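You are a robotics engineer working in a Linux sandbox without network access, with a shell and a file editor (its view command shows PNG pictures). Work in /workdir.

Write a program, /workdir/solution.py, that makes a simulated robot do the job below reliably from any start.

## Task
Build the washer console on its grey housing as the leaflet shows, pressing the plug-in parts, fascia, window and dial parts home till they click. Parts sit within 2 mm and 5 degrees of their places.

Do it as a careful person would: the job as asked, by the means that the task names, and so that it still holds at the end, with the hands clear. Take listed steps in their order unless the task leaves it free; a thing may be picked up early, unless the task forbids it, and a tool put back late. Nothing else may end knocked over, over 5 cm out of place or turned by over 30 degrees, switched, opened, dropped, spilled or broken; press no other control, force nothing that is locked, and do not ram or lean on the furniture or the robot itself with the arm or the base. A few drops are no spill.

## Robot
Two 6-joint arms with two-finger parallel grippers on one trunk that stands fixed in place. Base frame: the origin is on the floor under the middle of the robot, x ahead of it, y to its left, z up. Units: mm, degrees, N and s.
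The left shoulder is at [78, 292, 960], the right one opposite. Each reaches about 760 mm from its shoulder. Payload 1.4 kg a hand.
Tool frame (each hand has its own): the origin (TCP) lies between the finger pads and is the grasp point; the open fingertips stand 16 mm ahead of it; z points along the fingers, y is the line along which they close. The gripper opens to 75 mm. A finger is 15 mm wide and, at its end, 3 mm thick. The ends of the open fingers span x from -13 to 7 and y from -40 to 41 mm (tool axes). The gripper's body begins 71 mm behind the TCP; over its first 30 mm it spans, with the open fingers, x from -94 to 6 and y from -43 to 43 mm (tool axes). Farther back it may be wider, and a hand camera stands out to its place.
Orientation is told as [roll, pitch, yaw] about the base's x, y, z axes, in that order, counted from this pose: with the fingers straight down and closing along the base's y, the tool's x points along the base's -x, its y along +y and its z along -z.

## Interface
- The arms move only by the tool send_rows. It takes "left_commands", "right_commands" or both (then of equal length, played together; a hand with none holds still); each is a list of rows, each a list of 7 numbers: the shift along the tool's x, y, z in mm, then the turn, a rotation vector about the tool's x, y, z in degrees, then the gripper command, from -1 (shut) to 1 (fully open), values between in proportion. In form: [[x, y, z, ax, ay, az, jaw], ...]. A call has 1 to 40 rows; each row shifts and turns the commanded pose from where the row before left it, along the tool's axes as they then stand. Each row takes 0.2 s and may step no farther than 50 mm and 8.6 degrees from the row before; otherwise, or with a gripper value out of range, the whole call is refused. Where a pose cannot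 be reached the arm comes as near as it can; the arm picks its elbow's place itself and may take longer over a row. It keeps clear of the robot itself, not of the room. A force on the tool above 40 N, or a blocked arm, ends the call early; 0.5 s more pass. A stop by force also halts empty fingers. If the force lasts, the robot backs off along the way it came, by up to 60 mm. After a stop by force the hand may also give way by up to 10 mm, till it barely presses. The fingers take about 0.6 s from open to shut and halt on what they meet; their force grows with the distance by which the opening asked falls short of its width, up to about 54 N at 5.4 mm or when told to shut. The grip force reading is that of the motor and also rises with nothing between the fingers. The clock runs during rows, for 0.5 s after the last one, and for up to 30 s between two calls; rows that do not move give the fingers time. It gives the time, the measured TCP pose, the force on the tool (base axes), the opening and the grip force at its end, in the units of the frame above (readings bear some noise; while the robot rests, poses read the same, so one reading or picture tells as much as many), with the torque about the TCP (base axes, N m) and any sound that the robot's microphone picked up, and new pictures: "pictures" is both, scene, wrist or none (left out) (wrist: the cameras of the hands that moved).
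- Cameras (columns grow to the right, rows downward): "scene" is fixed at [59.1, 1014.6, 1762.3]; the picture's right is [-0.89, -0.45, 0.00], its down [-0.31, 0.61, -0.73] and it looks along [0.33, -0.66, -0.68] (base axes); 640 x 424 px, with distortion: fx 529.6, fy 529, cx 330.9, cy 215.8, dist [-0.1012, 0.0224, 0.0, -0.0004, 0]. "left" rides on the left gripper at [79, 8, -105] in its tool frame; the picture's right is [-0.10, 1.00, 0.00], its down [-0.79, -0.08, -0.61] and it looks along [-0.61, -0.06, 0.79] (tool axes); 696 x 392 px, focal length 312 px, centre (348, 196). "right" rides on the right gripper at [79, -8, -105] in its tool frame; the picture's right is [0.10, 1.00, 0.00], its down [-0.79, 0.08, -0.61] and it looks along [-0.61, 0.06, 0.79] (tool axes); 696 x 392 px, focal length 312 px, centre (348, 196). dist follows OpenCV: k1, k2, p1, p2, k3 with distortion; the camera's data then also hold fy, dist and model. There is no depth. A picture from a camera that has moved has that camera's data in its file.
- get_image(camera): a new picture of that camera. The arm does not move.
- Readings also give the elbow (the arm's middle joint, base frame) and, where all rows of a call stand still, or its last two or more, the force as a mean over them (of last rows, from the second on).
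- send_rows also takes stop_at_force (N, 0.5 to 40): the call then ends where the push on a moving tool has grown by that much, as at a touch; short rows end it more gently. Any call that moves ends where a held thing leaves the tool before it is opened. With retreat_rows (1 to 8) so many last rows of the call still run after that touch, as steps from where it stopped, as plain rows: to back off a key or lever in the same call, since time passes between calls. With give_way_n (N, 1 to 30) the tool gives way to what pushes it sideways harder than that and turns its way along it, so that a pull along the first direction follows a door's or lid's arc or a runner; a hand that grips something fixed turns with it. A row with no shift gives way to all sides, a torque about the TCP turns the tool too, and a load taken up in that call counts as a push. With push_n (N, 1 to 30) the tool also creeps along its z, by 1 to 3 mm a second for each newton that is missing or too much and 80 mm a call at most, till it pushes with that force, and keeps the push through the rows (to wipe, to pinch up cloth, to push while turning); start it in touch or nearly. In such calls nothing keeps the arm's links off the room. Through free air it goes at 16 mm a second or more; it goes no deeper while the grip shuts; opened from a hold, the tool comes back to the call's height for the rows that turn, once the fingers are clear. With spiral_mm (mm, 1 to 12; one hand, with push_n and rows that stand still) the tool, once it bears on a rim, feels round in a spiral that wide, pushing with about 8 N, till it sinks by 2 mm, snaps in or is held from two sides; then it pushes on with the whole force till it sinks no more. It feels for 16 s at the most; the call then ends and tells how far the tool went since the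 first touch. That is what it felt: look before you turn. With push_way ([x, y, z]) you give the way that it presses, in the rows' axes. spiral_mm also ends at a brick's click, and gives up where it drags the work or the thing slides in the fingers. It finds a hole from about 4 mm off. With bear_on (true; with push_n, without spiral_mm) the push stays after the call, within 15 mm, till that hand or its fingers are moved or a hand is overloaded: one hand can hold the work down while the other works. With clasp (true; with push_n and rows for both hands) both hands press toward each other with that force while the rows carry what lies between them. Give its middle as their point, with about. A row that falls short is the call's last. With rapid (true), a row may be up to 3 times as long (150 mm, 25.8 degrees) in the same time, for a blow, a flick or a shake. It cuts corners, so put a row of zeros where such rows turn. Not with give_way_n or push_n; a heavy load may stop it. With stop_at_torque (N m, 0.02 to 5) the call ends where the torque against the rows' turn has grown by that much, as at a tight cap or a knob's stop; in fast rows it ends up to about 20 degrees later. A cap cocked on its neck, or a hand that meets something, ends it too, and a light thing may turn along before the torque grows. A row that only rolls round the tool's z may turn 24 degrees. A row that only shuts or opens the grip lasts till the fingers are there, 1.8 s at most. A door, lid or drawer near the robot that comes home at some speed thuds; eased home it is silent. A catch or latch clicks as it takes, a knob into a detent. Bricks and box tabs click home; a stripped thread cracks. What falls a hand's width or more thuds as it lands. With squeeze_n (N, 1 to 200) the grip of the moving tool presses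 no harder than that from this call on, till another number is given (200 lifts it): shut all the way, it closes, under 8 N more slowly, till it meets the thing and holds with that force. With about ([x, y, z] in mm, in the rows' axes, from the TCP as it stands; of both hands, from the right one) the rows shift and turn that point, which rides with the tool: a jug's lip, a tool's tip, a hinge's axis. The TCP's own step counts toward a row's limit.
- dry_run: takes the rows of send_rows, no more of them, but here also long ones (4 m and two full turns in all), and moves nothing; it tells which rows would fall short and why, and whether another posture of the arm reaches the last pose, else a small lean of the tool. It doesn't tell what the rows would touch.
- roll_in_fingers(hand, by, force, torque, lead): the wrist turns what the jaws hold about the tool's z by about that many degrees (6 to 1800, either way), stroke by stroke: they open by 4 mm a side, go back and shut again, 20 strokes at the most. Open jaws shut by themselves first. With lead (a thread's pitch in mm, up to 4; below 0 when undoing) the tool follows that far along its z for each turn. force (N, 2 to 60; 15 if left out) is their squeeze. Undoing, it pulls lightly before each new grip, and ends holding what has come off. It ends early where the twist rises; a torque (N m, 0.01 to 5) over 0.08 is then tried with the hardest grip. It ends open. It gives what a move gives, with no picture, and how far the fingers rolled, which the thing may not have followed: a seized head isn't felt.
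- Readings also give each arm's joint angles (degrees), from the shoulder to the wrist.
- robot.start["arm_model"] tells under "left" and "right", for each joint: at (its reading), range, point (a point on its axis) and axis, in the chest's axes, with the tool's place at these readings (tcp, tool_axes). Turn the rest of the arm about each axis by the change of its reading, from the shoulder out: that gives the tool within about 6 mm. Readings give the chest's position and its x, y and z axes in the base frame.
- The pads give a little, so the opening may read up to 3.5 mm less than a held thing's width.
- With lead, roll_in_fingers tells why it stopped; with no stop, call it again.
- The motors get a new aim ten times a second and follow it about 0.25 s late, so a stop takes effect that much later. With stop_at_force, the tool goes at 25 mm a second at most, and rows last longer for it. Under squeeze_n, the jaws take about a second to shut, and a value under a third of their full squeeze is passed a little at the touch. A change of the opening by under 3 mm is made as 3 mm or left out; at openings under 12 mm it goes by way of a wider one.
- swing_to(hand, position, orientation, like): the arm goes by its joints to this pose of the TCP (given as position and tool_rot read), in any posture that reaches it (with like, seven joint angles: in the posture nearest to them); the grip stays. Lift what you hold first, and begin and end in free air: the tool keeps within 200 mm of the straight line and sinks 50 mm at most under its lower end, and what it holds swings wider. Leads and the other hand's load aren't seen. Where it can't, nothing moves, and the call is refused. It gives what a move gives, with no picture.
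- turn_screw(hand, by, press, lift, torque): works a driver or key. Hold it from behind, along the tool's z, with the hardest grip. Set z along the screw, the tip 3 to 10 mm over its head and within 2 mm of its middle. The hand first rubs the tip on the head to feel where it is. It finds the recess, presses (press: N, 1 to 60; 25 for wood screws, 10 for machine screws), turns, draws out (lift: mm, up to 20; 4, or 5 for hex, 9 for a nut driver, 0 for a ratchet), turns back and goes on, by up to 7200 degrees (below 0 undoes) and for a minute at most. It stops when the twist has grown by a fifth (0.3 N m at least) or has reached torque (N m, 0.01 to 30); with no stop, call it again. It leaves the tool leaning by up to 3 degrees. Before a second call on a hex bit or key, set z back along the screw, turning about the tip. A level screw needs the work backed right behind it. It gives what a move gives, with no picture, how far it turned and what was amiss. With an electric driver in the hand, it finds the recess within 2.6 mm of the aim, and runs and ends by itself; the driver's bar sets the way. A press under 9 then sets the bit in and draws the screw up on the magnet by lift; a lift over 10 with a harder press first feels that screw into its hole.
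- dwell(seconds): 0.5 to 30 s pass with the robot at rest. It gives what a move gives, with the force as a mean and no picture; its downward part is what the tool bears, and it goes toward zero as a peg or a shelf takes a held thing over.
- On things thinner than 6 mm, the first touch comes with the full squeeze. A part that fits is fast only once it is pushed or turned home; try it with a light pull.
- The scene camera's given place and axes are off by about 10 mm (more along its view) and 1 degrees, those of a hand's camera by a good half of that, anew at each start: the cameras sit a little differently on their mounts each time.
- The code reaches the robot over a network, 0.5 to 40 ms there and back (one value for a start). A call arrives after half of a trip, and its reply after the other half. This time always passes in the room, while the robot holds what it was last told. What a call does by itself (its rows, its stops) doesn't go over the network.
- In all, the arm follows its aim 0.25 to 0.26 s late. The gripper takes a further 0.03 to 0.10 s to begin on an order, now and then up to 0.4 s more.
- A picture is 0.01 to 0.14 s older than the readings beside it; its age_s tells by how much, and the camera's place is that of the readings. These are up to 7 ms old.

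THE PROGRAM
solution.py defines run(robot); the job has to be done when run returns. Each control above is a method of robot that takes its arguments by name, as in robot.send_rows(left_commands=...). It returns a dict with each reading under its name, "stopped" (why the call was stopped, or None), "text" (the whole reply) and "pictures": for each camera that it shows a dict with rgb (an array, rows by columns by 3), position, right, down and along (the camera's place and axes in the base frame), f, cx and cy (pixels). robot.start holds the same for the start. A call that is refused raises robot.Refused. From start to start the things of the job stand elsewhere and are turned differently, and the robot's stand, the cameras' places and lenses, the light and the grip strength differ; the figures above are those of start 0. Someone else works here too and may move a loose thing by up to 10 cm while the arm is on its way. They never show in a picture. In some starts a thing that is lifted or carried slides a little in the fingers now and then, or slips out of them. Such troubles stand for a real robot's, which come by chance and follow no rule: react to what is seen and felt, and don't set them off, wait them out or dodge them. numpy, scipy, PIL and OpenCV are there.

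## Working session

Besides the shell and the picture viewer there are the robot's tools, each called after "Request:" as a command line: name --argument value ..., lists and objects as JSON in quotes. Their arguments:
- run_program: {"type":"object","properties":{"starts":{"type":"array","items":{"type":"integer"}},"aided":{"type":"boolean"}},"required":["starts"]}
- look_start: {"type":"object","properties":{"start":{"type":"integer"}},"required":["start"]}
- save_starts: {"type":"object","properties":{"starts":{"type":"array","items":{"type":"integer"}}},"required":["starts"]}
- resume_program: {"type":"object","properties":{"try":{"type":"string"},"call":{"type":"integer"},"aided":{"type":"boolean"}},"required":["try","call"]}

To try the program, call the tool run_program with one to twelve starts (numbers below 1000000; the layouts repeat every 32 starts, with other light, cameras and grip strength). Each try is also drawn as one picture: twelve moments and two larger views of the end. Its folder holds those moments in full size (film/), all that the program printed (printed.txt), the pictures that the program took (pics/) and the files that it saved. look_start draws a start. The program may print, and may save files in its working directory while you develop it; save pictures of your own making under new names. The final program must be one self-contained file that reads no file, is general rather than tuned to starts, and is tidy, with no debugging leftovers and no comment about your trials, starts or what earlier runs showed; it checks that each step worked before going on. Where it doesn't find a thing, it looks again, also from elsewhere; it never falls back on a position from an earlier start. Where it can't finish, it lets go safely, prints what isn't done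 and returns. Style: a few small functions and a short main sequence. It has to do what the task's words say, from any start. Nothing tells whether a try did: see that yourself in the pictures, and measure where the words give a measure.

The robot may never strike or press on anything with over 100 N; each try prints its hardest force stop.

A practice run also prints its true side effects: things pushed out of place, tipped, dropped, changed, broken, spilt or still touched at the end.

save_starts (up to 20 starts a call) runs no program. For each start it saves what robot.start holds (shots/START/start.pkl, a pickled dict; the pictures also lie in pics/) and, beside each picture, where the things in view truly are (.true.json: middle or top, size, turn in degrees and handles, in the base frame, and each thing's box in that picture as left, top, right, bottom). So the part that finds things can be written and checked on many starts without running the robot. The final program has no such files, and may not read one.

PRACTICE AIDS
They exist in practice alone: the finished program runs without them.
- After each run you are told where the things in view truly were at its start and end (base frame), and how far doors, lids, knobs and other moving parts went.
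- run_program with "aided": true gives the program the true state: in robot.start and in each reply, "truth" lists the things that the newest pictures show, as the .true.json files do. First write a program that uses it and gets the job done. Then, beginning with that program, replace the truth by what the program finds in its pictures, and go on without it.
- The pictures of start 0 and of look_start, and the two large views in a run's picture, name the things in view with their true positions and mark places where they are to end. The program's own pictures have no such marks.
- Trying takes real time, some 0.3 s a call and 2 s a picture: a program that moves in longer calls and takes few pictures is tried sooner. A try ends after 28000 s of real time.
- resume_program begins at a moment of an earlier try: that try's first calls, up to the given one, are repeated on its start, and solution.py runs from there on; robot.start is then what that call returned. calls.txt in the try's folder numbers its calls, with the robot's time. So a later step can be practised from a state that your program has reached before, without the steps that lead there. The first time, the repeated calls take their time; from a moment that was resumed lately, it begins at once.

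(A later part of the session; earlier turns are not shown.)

View /workdir/v/a.png

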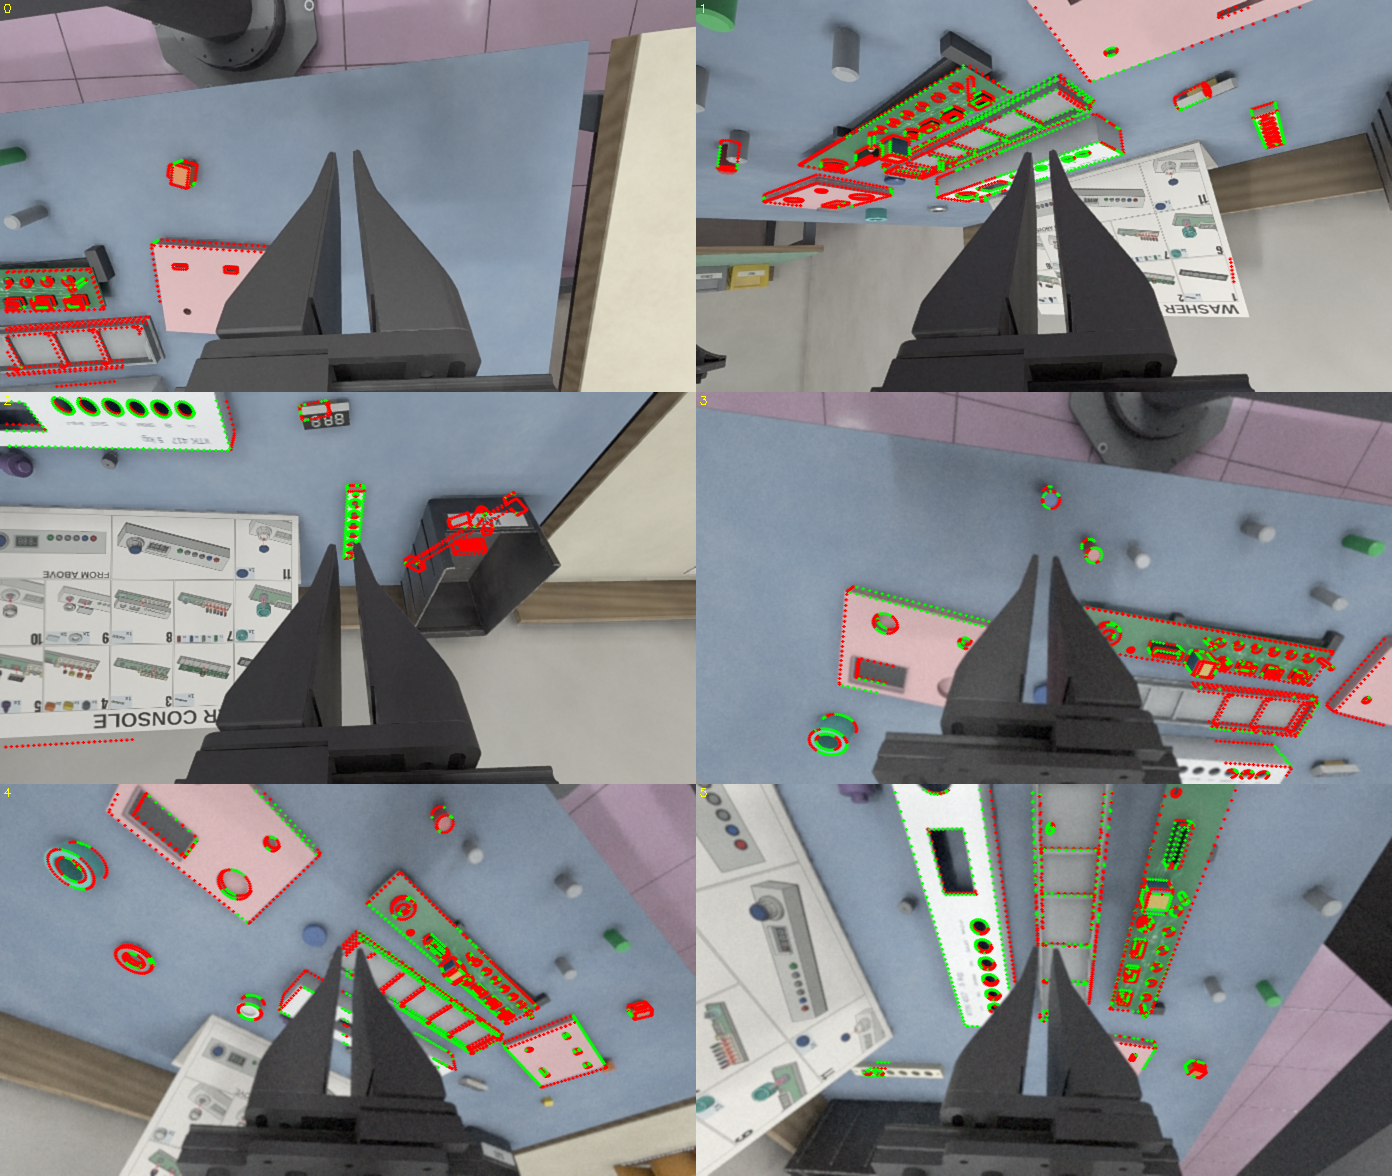

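```bash
cd /workdir && ls -la . src dev exp && wc -l src/* exp/b.py dev/*.py
```

```text
.:
total 80
drwxr-xr-x 11 agent agent 4096 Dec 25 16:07 .
drwxr-xr-x 22 root  root  4096 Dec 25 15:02 ..
drwxr-xr-x  2 agent agent 4096 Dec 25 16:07 __pycache__
drwxr-xr-x  3 agent agent 4096 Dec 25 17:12 dev
drwxr-xr-x  2 agent agent 4096 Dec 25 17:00 exp
-rw-r--r--  1 agent agent  526 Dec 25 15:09 geo.py
-rw-r--r--  1 agent agent 1104 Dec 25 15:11 k1.py
-rw-r--r--  1 agent agent 1142 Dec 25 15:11 k2.py
-rw-r--r--  1 agent agent  526 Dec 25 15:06 lst.py
-rw-r--r--  1 agent agent  821 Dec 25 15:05 mont.py
drwxr-xr-x  2 agent agent 4096 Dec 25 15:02 pics
-rw-r--r--  1 agent agent  189 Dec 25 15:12 rot.py
drwxr-xr-x 49 agent agent 4096 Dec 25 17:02 runs
drwxr-xr-x 34 agent agent 4096 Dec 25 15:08 shots
-rw-r--r--  1 agent agent   86 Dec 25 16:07 solution.py
drwxr-xr-x  2 agent agent 4096 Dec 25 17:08 src
drwxr-xr-x  3 agent agent 4096 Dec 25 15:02 start0
-rw-r--r--  1 agent agent  822 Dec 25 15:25 tri.py
drwxr-xr-x  2 agent agent 4096 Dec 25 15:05 v
-rw-r--r--  1 agent agent  644 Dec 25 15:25 zoom.py

dev:
total 144
drwxr-xr-x  3 agent agent  4096 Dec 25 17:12 .
drwxr-xr-x 11 agent agent  4096 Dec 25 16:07 ..
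-rw-r--r--  1 agent agent  2461 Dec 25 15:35 armfit.py
-rw-r--r--  1 agent agent  1813 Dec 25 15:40 back.py
-rw-r--r--  1 agent agent  1542 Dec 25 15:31 bfit.py
-rw-r--r--  1 agent agent  1615 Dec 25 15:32 bfit2.py
-rw-r--r--  1 agent agent  1024 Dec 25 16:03 cal1.py
-rw-r--r--  1 agent agent   464 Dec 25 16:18 crop.py
-rw-r--r--  1 agent agent  1334 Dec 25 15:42 crops.py
-rw-r--r--  1 agent agent  2031 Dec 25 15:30 ffit.py
-rw-r--r--  1 agent agent   437 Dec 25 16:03 fl1.pkl
-rw-r--r--  1 agent agent  3236 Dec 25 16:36 harness.py
-rw-r--r--  1 agent agent  4165 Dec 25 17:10 lib.py
-rw-r--r--  1 agent agent  2042 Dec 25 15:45 ob1.pkl
-rw-r--r--  1 agent agent  1882 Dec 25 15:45 ob2.pkl
-rw-r--r--  1 agent agent  1730 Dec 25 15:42 ortho.py
-rw-r--r--  1 agent agent  4837 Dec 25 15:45 par.pkl
-rw-r--r--  1 agent agent  8845 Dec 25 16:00 pm.py
-rw-r--r--  1 agent agent 16316 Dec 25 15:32 poses0.pkl
-rw-r--r--  1 agent agent 16350 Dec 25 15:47 poses1.pkl
-rwxr-xr-x  1 agent agent   144 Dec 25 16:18 pr.sh
-rw-r--r--  1 agent agent   763 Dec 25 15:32 show.py
-rw-r--r--  1 agent agent  2228 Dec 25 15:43 small.py
-rw-r--r--  1 agent agent  1940 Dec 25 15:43 small2.py
drwxr-xr-x  2 agent agent  4096 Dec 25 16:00 src0
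-rw-r--r--  1 agent agent  4039 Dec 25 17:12 th3.pkl

exp:
total 52
drwxr-xr-x  2 agent agent 4096 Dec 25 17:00 .
drwxr-xr-x 11 agent agent 4096 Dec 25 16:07 ..
-rw-r--r--  1 agent agent 1963 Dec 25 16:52 b.py
-rw-r--r--  1 agent agent 4291 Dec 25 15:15 base.py
-rw-r--r--  1 agent agent  785 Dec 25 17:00 cur.py
-rw-r--r--  1 agent agent  567 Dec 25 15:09 e1.py
-rw-r--r--  1 agent agent  811 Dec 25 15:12 e2.py
-rw-r--r--  1 agent agent  765 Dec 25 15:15 e3.py
-rw-r--r--  1 agent agent  745 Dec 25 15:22 e4.py
-rw-r--r--  1 agent agent  623 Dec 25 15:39 e5.py
-rw-r--r--  1 agent agent 2129 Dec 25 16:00 h.py
-rw-r--r--  1 agent agent 1388 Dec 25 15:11 kin.py

src:
total 100
drwxr-xr-x  2 agent agent  4096 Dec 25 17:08 .
drwxr-xr-x 11 agent agent  4096 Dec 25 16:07 ..
-rw-r--r--  1 agent agent  1973 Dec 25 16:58 a_geom.py
-rw-r--r--  1 agent agent  6263 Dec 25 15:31 b_solid.py
-rw-r--r--  1 agent agent 10876 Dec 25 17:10 c_parts.py
-rw-r--r--  1 agent agent 11033 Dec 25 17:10 d_view.py
-rw-r--r--  1 agent agent 10410 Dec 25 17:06 e_arm.py
-rw-r--r--  1 agent agent 13456 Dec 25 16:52 f_plan.py
-rw-r--r--  1 agent agent  3251 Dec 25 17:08 g_see.py
-rw-r--r--  1 agent agent  4530 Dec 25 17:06 h_calib.py
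-rw-r--r--  1 agent agent  9656 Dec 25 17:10 i_find.py
-rw-r--r--  1 agent agent  1556 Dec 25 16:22 k_work.py
    85 src/a_geom.py
   130 src/b_solid.py
   206 src/c_parts.py
   216 src/d_view.py
   204 src/e_arm.py
   235 src/f_plan.py
    73 src/g_see.py
    85 src/h_calib.py
   161 src/i_find.py
    48 src/k_work.py
    23 exp/b.py
    36 dev/armfit.py
    20 dev/back.py
    25 dev/bfit.py
    28 dev/bfit2.py
    18 dev/cal1.py
     5 dev/crop.py
    23 dev/crops.py
    40 dev/ffit.py
    59 dev/harness.py
    55 dev/lib.py
    27 dev/ortho.py
   118 dev/pm.py
    12 dev/show.py
    33 dev/small.py
    30 dev/small2.py
  1995 total
```

```bash
cd /workdir && cat src/a_geom.py src/b_solid.py src/c_parts.py
```

```text
"""Builds the washer console as its leaflet shows.

Every part has a small solid model. The hand cameras fit these models to the edges in their pictures,
which gives where the hand, what it holds and the work truly are. Units: mm, N and degrees.
"""
import collections
import contextlib
import functools
import itertools

import cv2
import numpy as np
from scipy import ndimage
from scipy.spatial import ConvexHull
from scipy.spatial.transform import Rotation

TABLE = 740.0
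UP = np.array([0.0, 0.0, 1.0])


class Trouble(Exception):
    """A step did not work."""


# ---------------------------------------------------------------- poses (4 x 4 matrices)

def shift(x=0.0, y=0.0, z=0.0):
    T = np.eye(4)
    T[:3, 3] = x, y, z
    return T


def turn(axis, degrees):
    """A turn, or an array of turns, about the x, y or z axis (0, 1, 2)."""
    c, s = np.cos(np.radians(degrees)), np.sin(np.radians(degrees))
    i, j = (axis + 1) % 3, (axis + 2) % 3
    T = np.zeros(np.shape(c) + (4, 4)) + np.eye(4)
    T[..., i, i], T[..., i, j], T[..., j, i], T[..., j, j] = c, -s, s, c
    return T


def twist(v):
    """The pose given by a shift and a rotation vector."""
    T = shift(*v[:3])
    T[:3, :3] = cv2.Rodrigues(np.radians(np.asarray(v[3:], float)))[0]
    return T


def untwist(T):
    return np.r_[T[:3, 3], Rotation.from_matrix(T[:3, :3]).as_rotvec(degrees=True)]


def raised(T, by):
    return shift(z=by) @ T


def inv(T):
    out = np.eye(4)
    out[:3, :3] = T[:3, :3].T
    out[:3, 3] = -T[:3, :3].T @ T[:3, 3]
    return out


def apply(T, points):
    return np.asarray(points, float) @ T[:3, :3].T + T[:3, 3]


def length(v):
    return np.sqrt(np.sum(np.square(v), axis=-1))


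def unit(v):
    return v / np.maximum(length(v), 1e-9)[..., None]


def heading(v):
    return np.degrees(np.arctan2(v[1], v[0]))


def angle(a, b):
    return np.degrees(np.arccos(np.clip(np.dot(a, b), -1, 1)))


def wrap(degrees):
    return (degrees + 180) % 360 - 180


# ---------------------------------------------------------------- solid models

class Solid:
    """A convex solid, less its holes. `disc` (x, y, radius) makes it an upright cylinder."""

    def __init__(self, corners, planes, lines, colour, holes=(), disc=None):
        self.corners, self.planes = np.array(corners, float), np.array(planes, float)
        self.lines, self.colour, self.holes, self.disc = lines, np.array(colour, float), holes, disc
        self.middle = (self.corners.min(0) + self.corners.max(0)) / 2
        self.radius = length(self.corners - self.middle).max()
        self.rims = self._rims()

    def _rims(self):
        """Points on the sharp edges, with the edges' directions."""
        out = [np.zeros((0, 6))] + [line_points(a, b) for a, b in self.lines]
        if self.disc:
            x, y, r = self.disc
            a = np.linspace(0, 2 * np.pi, int(8 + 2 * round(r)), endpoint=False)
            c, s, o = np.cos(a), np.sin(a), 0 * a
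            out += [np.c_[x + r * c, y + r * s, o + z, -s, c, o] for z in self.corners[[0, -1], 2]]
        return np.vstack(out)

    def edges(self, eye):
        """The edge points as seen from `eye`, with those of the holes."""
        out = [self.rims] + [hole.edges(eye) for hole in self.holes]
        if self.disc:
            x, y, r = self.disc
            far = np.hypot(eye[0] - x, eye[1] - y)
            for side in (-1, 1) if far > r else ():
                a = np.arctan2(eye[1] - y, eye[0] - x) + side * np.arccos(r / far)
                out.append(line_points(*[(x + r * np.cos(a), y + r * np.sin(a), z) for z in self.corners[[0, -1], 2]]))
        return np.vstack(out)

    def span(self, eye, rays):
        """Where the rays enter and leave the solid, and its normals there."""
        rate = rays @ self.planes[:, :3].T
        rate[np.abs(rate) < 1e-9] = 1e-9
        t = (self.planes[:, 3] - self.planes[:, :3] @ eye) / rate
        near, far = np.where(rate < 0, t, -1e9), np.where(rate > 0, t, 1e9)
        t0, t1 = near.max(1), far.min(1)
        n0, n1 = self.planes[near.argmax(1), :3], self.planes[far.argmin(1), :3]
        if self.disc:
            off, flat = eye[:2] - self.disc[:2], rays[:, :2]
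            a, b = np.sum(flat * flat, 1) + 1e-12, flat @ off
            square = b * b - a * (off @ off - self.disc[2] ** 2)
            root = np.sqrt(np.maximum(square, 0))
            for t, n, sign in ((t0, n0, -1), (t1, n1, 1)):
                side = (sign * root - b) / a
                on = sign * side < sign * t
                t[on] = side[on]
                n[on] = np.c_[(off + flat[on] * side[on, None]) / self.disc[2], np.zeros(on.sum())]
            t1[square <= 0] = -1e9
        return t0, t1, n0, n1

    def hit(self, eye, rays):
        """Distance to the surface along each ray (inf for a miss), its normal, and whether it is in a hole."""
        t, leave, normal, _ = self.span(eye, rays)
        inner = np.zeros(len(rays), bool)
        for hole in self.holes:
            h0, h1, _, wall = hole.span(eye, rays)
            through = (h0 <= t + 1e-3) & (h1 > t)
            t[through], normal[through] = h1[through], -wall[through]
            inner |= through
        return np.where((t < leave - 1e-3) & (t > 0), t, np.inf), normal, inner

    def distance(self, points):
        """About how far the points lie outside the solid."""
        d = (points @ self.planes[:, :3].T - self.planes[:, 3]).max(1)
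        return np.maximum(d, length(points[:, :2] - self.disc[:2]) - self.disc[2]) if self.disc else d


def line_points(a, b):
    a, b = np.array(a, float), np.array(b, float)
    size = round(length(b - a) / 4) * 4 + 1
    count = int(max(2, size / np.clip(size / 8, 2, 6)))
    part = (np.arange(count)[:, None] + 0.5) / count
    return np.c_[a + part * (b - a), np.tile(unit(b - a), (count, 1))]


def box(x, y, long, wide, z0, z1, colour=(0, 0, 0), holes=()):
    low, high = np.array([x - long / 2, y - wide / 2, z0]), np.array([x + long / 2, y + wide / 2, z1])
    corners = [np.where(pick, high, low) for pick in itertools.product((0, 1), repeat=3)]
    lines = [(corners[i], corners[i + bit]) for bit in (1, 2, 4) for i in range(8) if not i & bit]
    return Solid(corners, np.r_[np.c_[np.eye(3), high], np.c_[-np.eye(3), -low]], lines, colour, holes)


def disc(x, y, across, z0, z1, colour=(0, 0, 0), holes=()):
    r, around = across / 2, np.linspace(0, 2 * np.pi, 12, endpoint=False)
    corners = [(x + r * np.cos(a), y + r * np.sin(a), z) for z in (z0, z1) for a in around]
    return Solid(corners, [(0, 0, 1, z1), (0, 0, -1, -z0)], [], colour, holes, (x, y, r))


def hull(corners, lines, colour):
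    planes = np.unique(ConvexHull(corners).equations.round(4), axis=0) * [1, 1, 1, -1]
    return Solid(corners, planes, [(corners[i], corners[j]) for i, j in lines], colour)


class Body:
    """Solids at a pose."""

    def __init__(self, solids, pose):
        self.solids, self.pose = solids, pose

    def corners(self):
        return apply(self.pose, np.vstack([solid.corners for solid in self.solids]))

    def distance(self, points):
        local = apply(inv(self.pose), points)
        return np.min([solid.distance(local) for solid in self.solids], axis=0)


def cast(bodies, eye, rays):
    """For each unit ray: how far it goes, the colour that it should meet, and which body (-1: the table)."""
    depth = np.where(rays[:, 2] < -1e-3, (TABLE - 1 - eye[2]) / np.minimum(rays[:, 2], -1e-3), 1e5)
    colour, which = np.tile(BLUE_TOP, (len(rays), 1)), np.full(len(rays), -1)
    for number, body in enumerate(bodies):
        R = body.pose[:3, :3]
        local_eye, local = R.T @ (eye - body.pose[:3, 3]), rays @ R
        for solid in body.solids:
            to = solid.middle - local_eye
            near = np.flatnonzero(to @ to - (local @ to) ** 2 < solid.radius ** 2)
            if len(near):
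                t, normal, inner = solid.hit(local_eye, local[near])
                first = t < depth[near]
                light = (0.58 + 0.42 * normal[first] @ R[2]).clip(0.35) * np.where(inner[first], 0.7, 1)
                near = near[first]
                depth[near], colour[near], which[near] = t[first], solid.colour * light[:, None], number
    return depth, colour, which


# ---------------------------------------------------------------- the things of the job
# Each is modelled as it stands when built in: x toward the dial, y away from the keys, z up from its foot.

BLUE_TOP = np.array([103.0, 120, 139])
BLACK, DARK, GREY, WHITE = (62, 62, 64), (85, 86, 88), (160, 164, 165), (222, 226, 230)
PAPER = (190, 188, 180)
BRASS, PINK, GREEN, PURPLE = (190, 160, 75), (225, 175, 178), (72, 140, 92), (95, 72, 135)
KEY_COLOURS = {"red": (190, 70, 65), "blue": (70, 110, 190), "grey": (135, 138, 140), "green": (85, 170, 100)}
KEYS = [(-63.5 + 21 * (i - 2.5), -11.5) for i in range(6)]
ROUND = 24


class Kind:
    """A kind of thing.

    turns: in how many ways it can be turned about z and look the same
    rests: the tilts, about x and then y, in which it can lie
    grips: where the pads go (x, y, z), the width there, the closing line's heading and the fingers' depth
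    entry: how far above its place it first meets what takes it
    loose: how far above its place it may be let go
    """

    def __init__(self, solids, colour, turns=1, rests=((0, 0),), grips=(), entry=0, loose=0, rough=False):
        self.solids, self.colour, self.turns, self.grips = solids, np.array(colour, float), turns, grips
        self.entry, self.loose, self.rough = entry, loose, rough
        corners = np.vstack([solid.corners for solid in solids])
        self.middle = (corners.min(0) + corners.max(0)) / 2
        self.radius, self.height = length(corners - self.middle).max(), corners[:, 2].max()
        self.bulk = np.prod(np.sort(np.ptp(corners, axis=0))[1:]) * (0.8 if turns == ROUND else 1)
        self.foot = corners[corners[:, 2] < 0.1]
        self.foot_size = np.ptp(self.foot[:, :2], axis=0).min() / 2
        tilts = [turn(1, y) @ turn(0, x) @ shift(*-self.middle) for x, y in rests]
        self.rests = [shift(z=-apply(tilt, corners)[:, 2].min()) @ tilt for tilt in tilts]


def socket(x, y, outside, inside, top):
    shape = box if len(outside) == 2 else disc
    return shape(x, y, *outside, 1.6, top, BLACK, [shape(x, y, *inside, 1.6, top)])


def tube(outside, inside, z0, z1, colour):
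    return disc(0, 0, outside, z0, z1, colour, [disc(0, 0, inside, z0, z1)])


def board_solids():
    return ([box(0, 0, 281, 47, 0, 1.6, GREEN, [disc(79, 16, 5.4, 0, 1.6)])]
            + [disc(x, y, 8.7, 1.6, 3.4, DARK) for x, y in KEYS]
            + [disc(x, -11.5, 4.2, 1.6, 16.2, (200, 198, 185)) for x in (-131.5, 4.5)]
            + [socket(x, 12.2, (17, 11.7), (12, 6.5), 6.8) for x in (-118, -84)]
            + [socket(-52, 12.2, (18, 10), (13.2, 4.3), 6.8), socket(-25, 12.2, (13,), (6.9,), 6.8),
               socket(46, 6, (31, 10), (27.5, 4.3), 13.6), socket(110, 0, (24.7,), (11.8,), 6.6),
               box(5, 12.4, 21.5, 18, 1.6, 21, (70, 100, 160)), box(5, 12.4, 13.6, 18.3, 1.6, 21.2, (215, 180, 85))])


def housing_solids():
    return ([box(0, 0, 294, 60, 0, 3.3, GREY), box(0, 0, 288.3, 54.3, 3.3, 11, GREY, [box(0, 0, 282, 48, 3.3, 11)]),
             disc(79, 16, 4.7, 3.3, 16, (200, 75, 65))]
            + [box(x, 0, 4.1, 48, 3.3, 8, GREY) for x in (-135, -85, -35, 20, 60, 110, 135)])


def fascia_solids():
    holes = [disc(x, y, 15.1, 29, 32.2) for x, y in KEYS]
    holes += [disc(110, 0, 31.4, 29, 32.2), box(46, 0, 51.6, 27.7, 29, 32.2), box(0, 0, 289, 55, 0, 29.01)]
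    return [box(0, 0, 294.3, 60.2, 0, 32.2, WHITE, holes)]


def frame_solids():
    holes = [disc(x + 63.5, 0, 14.4, 0, 11.5) for x, _ in KEYS] + [disc(x, 0, 5, 0, 11.5) for x in (-68, 68)]
    return [box(0, 0, 147.2, 22.3, 0, 11.5, (205, 200, 170), holes)]


def display_solids():
    loops = [(x, y) for x in (-11.3, 1.8, 13.2) for y in (-3.7, 3.7)]
    return ([box(0, 0, 50, 23.6, 6, 15.6, BLACK), box(0, 6, 26, 3.6, 0, 6, BRASS),
             disc(-20.5, 6, 5, 15.6, 15.7, (210, 70, 60))]
            + [box(x, y, 8.6, 9.4, 15.6, 15.7, (170, 178, 172), [box(x, y, 4.8, 5.6, 15.65, 15.7)]) for x, y in loops])


def plug_in(long, wide, plug, colour):
    solids = [box(0, 0, long, wide, 5.5, 19.6, colour), box(0, 0, *plug, 0, 5.5, BRASS)]
    grips = [(0, 0, 14.5, long, 0, 4), (0, 0, 13, long, 0, 2), (0, 0, 15.5, wide, 90, 4)]
    return Kind(solids, colour, 2, ((0, 0), (90, 0), (0, 90), (180, 0)), grips, entry=5.3)


def key(colour):
    solids = [disc(0, 0, 13.8, 0, 27.8, colour), disc(0, 0, 8, 27.8, 29, colour)]
    return Kind(solids, colour, ROUND, ((0, 0), (90, 0)), [(0, 0, 24, 14, 0, 4), (0, 0, 22, 14, 0, 2)], 10, 3)


def wedge(wide, deep, high, colour):
    corners = [(x, y, z) for x in (-wide / 2, wide / 2) for y, z in ((0, 0), (deep / 2, high), (deep, 0))]
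    return hull(corners, [(0, 3), (0, 1), (3, 4), (1, 4)], colour)


KINDS = {
    "housing": Kind(housing_solids(), GREY),
    "board": Kind(board_solids(), GREEN, grips=[(5, 12.4, 15, 21.5, 0, 7), (5, 12.4, 15, 18, 90, 7)], entry=11),
    "key frame": Kind(frame_solids(), (205, 200, 170), 2, ((0, 0), (90, 0)), [(0, 0, 8, 22, 90, 4)], 15),
    "relay": plug_in(19, 14.4, (11, 5.5), (215, 110, 55)),
    "capacitor": plug_in(18, 10.4, (12, 3.6), (205, 180, 65)),
    "buzzer": Kind([disc(0, 0, 13.8, 5.5, 15.3, DARK), disc(0, 0, 6.6, 0, 5.5, BRASS)], DARK, ROUND,
                   ((0, 0), (90, 0), (180, 0)), [(0, 0, 11.5, 14, 0, 4), (0, 0, 11.5, 14, 0, 2)], 5.3),
    "display": Kind(display_solids(), BLACK, 1, ((22, 0), (-55, 0), (90, 0), (-90, 0), (180, 0)),
                    [(0, 0, 12, 50, 0, 4), (0, 0, 12, 50, 0, 2), (0, 0, 12, 24, 90, 4), (0, 0, 12, 24, 90, 2)], 6),
    "rotor": Kind([disc(0, 0, across, z0, z1, PURPLE) for across, z0, z1 in
                   ((25, 5.5, 16.8), (11, 0, 5.5), (14, 16.8, 33.5), (9, 33.5, 43))], PURPLE, ROUND,
                  ((0, 0), (38, 0), (108, 0)), [(0, 0, 27, 14, 0, 5), (0, 0, 27, 14, 0, 2), (0, 0, 12, 25, 0, 4)], 5.3),
    "light ring": Kind([tube(41, 25.6, 0, 21.6, (70, 170, 160))], (70, 170, 160), ROUND, ((0, 0), (90, 0)),
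                       [(0, 0, 16, 41, 0, 6)], 17),
    "fascia": Kind(fascia_solids(), WHITE, grips=[(0, 0, 21, 60, 90, 9)], entry=8.5),
    "window": Kind([box(0, 0, 58, 34, 3, 6.5, (150, 120, 125)), box(0, 0, 51, 26.6, 0, 3, BLACK)], DARK, 2,
                   grips=[(0, 0, 5.5, 34, 90, 1), (0, 0, 5.5, 58, 0, 1)], entry=3, loose=1),
    "bezel": Kind([tube(44, 24.5, 5.3, 9.4, (185, 185, 182)), tube(30, 24.5, 0, 5.3, DARK)], (185, 185, 182), ROUND,
                  grips=[(0, 0, 7.5, 45, 0, 2)], entry=5, loose=2),
    "knob": Kind([disc(0, 0, 33.6, 0, 18, (200, 203, 203), [disc(0, 0, 22, 14, 18)])], (200, 203, 203), ROUND,
                 ((0, 0), (90, 0), (180, 0)), [(0, 0, 12, 34, 0, 5)], 10),
    "cap": Kind([disc(0, 0, 29, 3.8, 7.8, (60, 85, 160)), disc(0, 0, 21, 0, 3.8, (60, 85, 160))], (60, 85, 160), ROUND,
                grips=[(0, 0, 6, 29, 0, 2)], entry=4, loose=2),
    **{name + " key": key(colour) for name, colour in KEY_COLOURS.items()},
    "plug tray": Kind([box(0, 0, 150, 104, 0, 12.2, PINK, [
        box(-50, -30, 12.2, 7.1, 4, 12.2), box(0, -30, 12.2, 7.1, 4, 12.2), box(50, -30, 13.3, 5.1, 4, 12.2),
        box(-30, 31, 27.5, 5.5, 4, 12.2), disc(50, 25, 8, 4, 12.2)])], PINK),
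    "dial tray": Kind([box(0, 0, 156, 116, 0, 12.2, PINK, [
        disc(-40, 30, 32.8, 4, 12.2), disc(-40, -33, 13.1, 4, 12.2), disc(40, -33, 22.8, 4, 12.2),
        box(36, 30, 51, 27, 9.2, 12.2)])], PINK),
    "board rest": Kind([box(0, 0, 172, 14, 0, 4, DARK)] + [box(x, 0, 14, 36, 0, 12, DARK) for x in (-93, 93)], DARK, 2),
    "leaflet": Kind([wedge(420, 200, 280, PAPER)], PAPER, 2, rough=True),
    "bin": Kind([box(0, 0, 230, 146, 0, 120, BLACK)], BLACK, 2, rough=True),
}

# The leaflet's steps: the part, what takes it, its place there, and where it is pressed till it clicks.
STEPS = [
    ("board", "housing", (0, 0, 8), []),
    ("key frame", "board", (-63.5, -11.5, 1.6), []),
    ("relay", "board", (-118, 12.2, 1.5), [(0, 0)]),
    ("relay", "board", (-84, 12.2, 1.5), [(0, 0)]),
    ("capacitor", "board", (-52, 12.2, 1.5), [(0, 0)]),
    ("buzzer", "board", (-25, 12.2, 1.5), [(0, 0)]),
    ("display", "board", (46, 0, 8.6), [(0, 6)]),
    ("rotor", "board", (110, 0, 1.5), [(0, 0)]),
    ("light ring", "board", (110, 0, 1.6), []),
    *[(colour + " key", "key frame", (x + 63.5, 0, 2), [])
      for colour, (x, _) in zip(("red", "blue", "grey", "grey", "grey", "green"), KEYS)],
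    ("fascia", "housing", (0, 0, 3.3), [(0, 0)]),
    ("window", "fascia", (46, 0, 29.2), [(0, 0)]),
    ("bezel", "fascia", (110, 0, 27), [(0, 17)]),
    ("knob", "rotor", (0, 0, 33.5), [(0, 0)]),
    ("cap", "knob", (0, 0, 14), [(0, 0)]),
]


class Thing(Body):
    """A thing on the table or in a hand. `host` is what it has been built onto."""

    def __init__(self, name, pose):
        self.name, self.kind, self.host = name, KINDS[name], None
        super().__init__(self.kind.solids, pose)

    def middle(self):
        return apply(self.pose, self.kind.middle)


# ---------------------------------------------------------------- the gripper, in the tool's frame

FINGER = np.array([(16, -4, 2.9), (-10.7, -26, 7.6), (-53, -54, 25)])  # along it: z, rear edge's x, thickness
PALM = [box(-43.5, 0, 101, 90, -110, -53, BLACK), box(-44, 0, 70, 70, -200, -110, BLACK),
        box(83, 0, 24, 44, -134, -108, BLACK), box(40, 0, 70, 36, -150, -120, BLACK)]


def finger_solids(width):
    solids = []
    for side, piece in itertools.product((-1, 1), (0, 1)):
        corners = [(x, side * (width / 2 + y), z) for z, rear, thick in FINGER[piece:piece + 2]
                   for x, y in ((6, 0), (6, thick), (rear, thick / 2), (rear, 0))]
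        solids.append(hull(corners, [(1, 5), (3, 7), (0, 4)] + [(0, 1), (0, 3)] * (piece == 0), (45, 45, 46)))
    return solids


def finger_points(width, levels, spacing):
    points = []
    for z in levels:
        rear, thick = (np.interp(-z, -FINGER[:, 0], FINGER[:, i]) for i in (1, 2))
        points += [(x, side * (width / 2 + y), z) for side in (-1, 1)
                   for x in np.linspace(rear, 6, int((6 - rear) / spacing) + 2)
                   for y in np.linspace(0, thick, int(thick / spacing / 1.5) + 2)]
    return np.array(points)


def skin(solids, spacing):
    """Points on the boxes around the solids."""
    points = []
    for solid in solids:
        low, high = solid.corners.min(0), solid.corners.max(0)
        lines = [np.linspace(a, b, int((b - a) / spacing) + 2) for a, b in zip(low, high)]
        grid = np.stack(np.meshgrid(*lines), -1).reshape(-1, 3)
        points.append(grid[((grid == low) | (grid == high)).any(1)])
    return np.vstack(points)


@functools.cache
def hand_points(width):
    """Close points on the fingers' ends, and sparse ones on the rest of the hand."""
    return (finger_points(width, np.arange(16, -15, -3), 3),
            np.vstack([finger_points(width, np.linspace(-20, -53, 4), 12), skin(PALM[::2], 16), skin(PALM[1::2], 25)]))
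```

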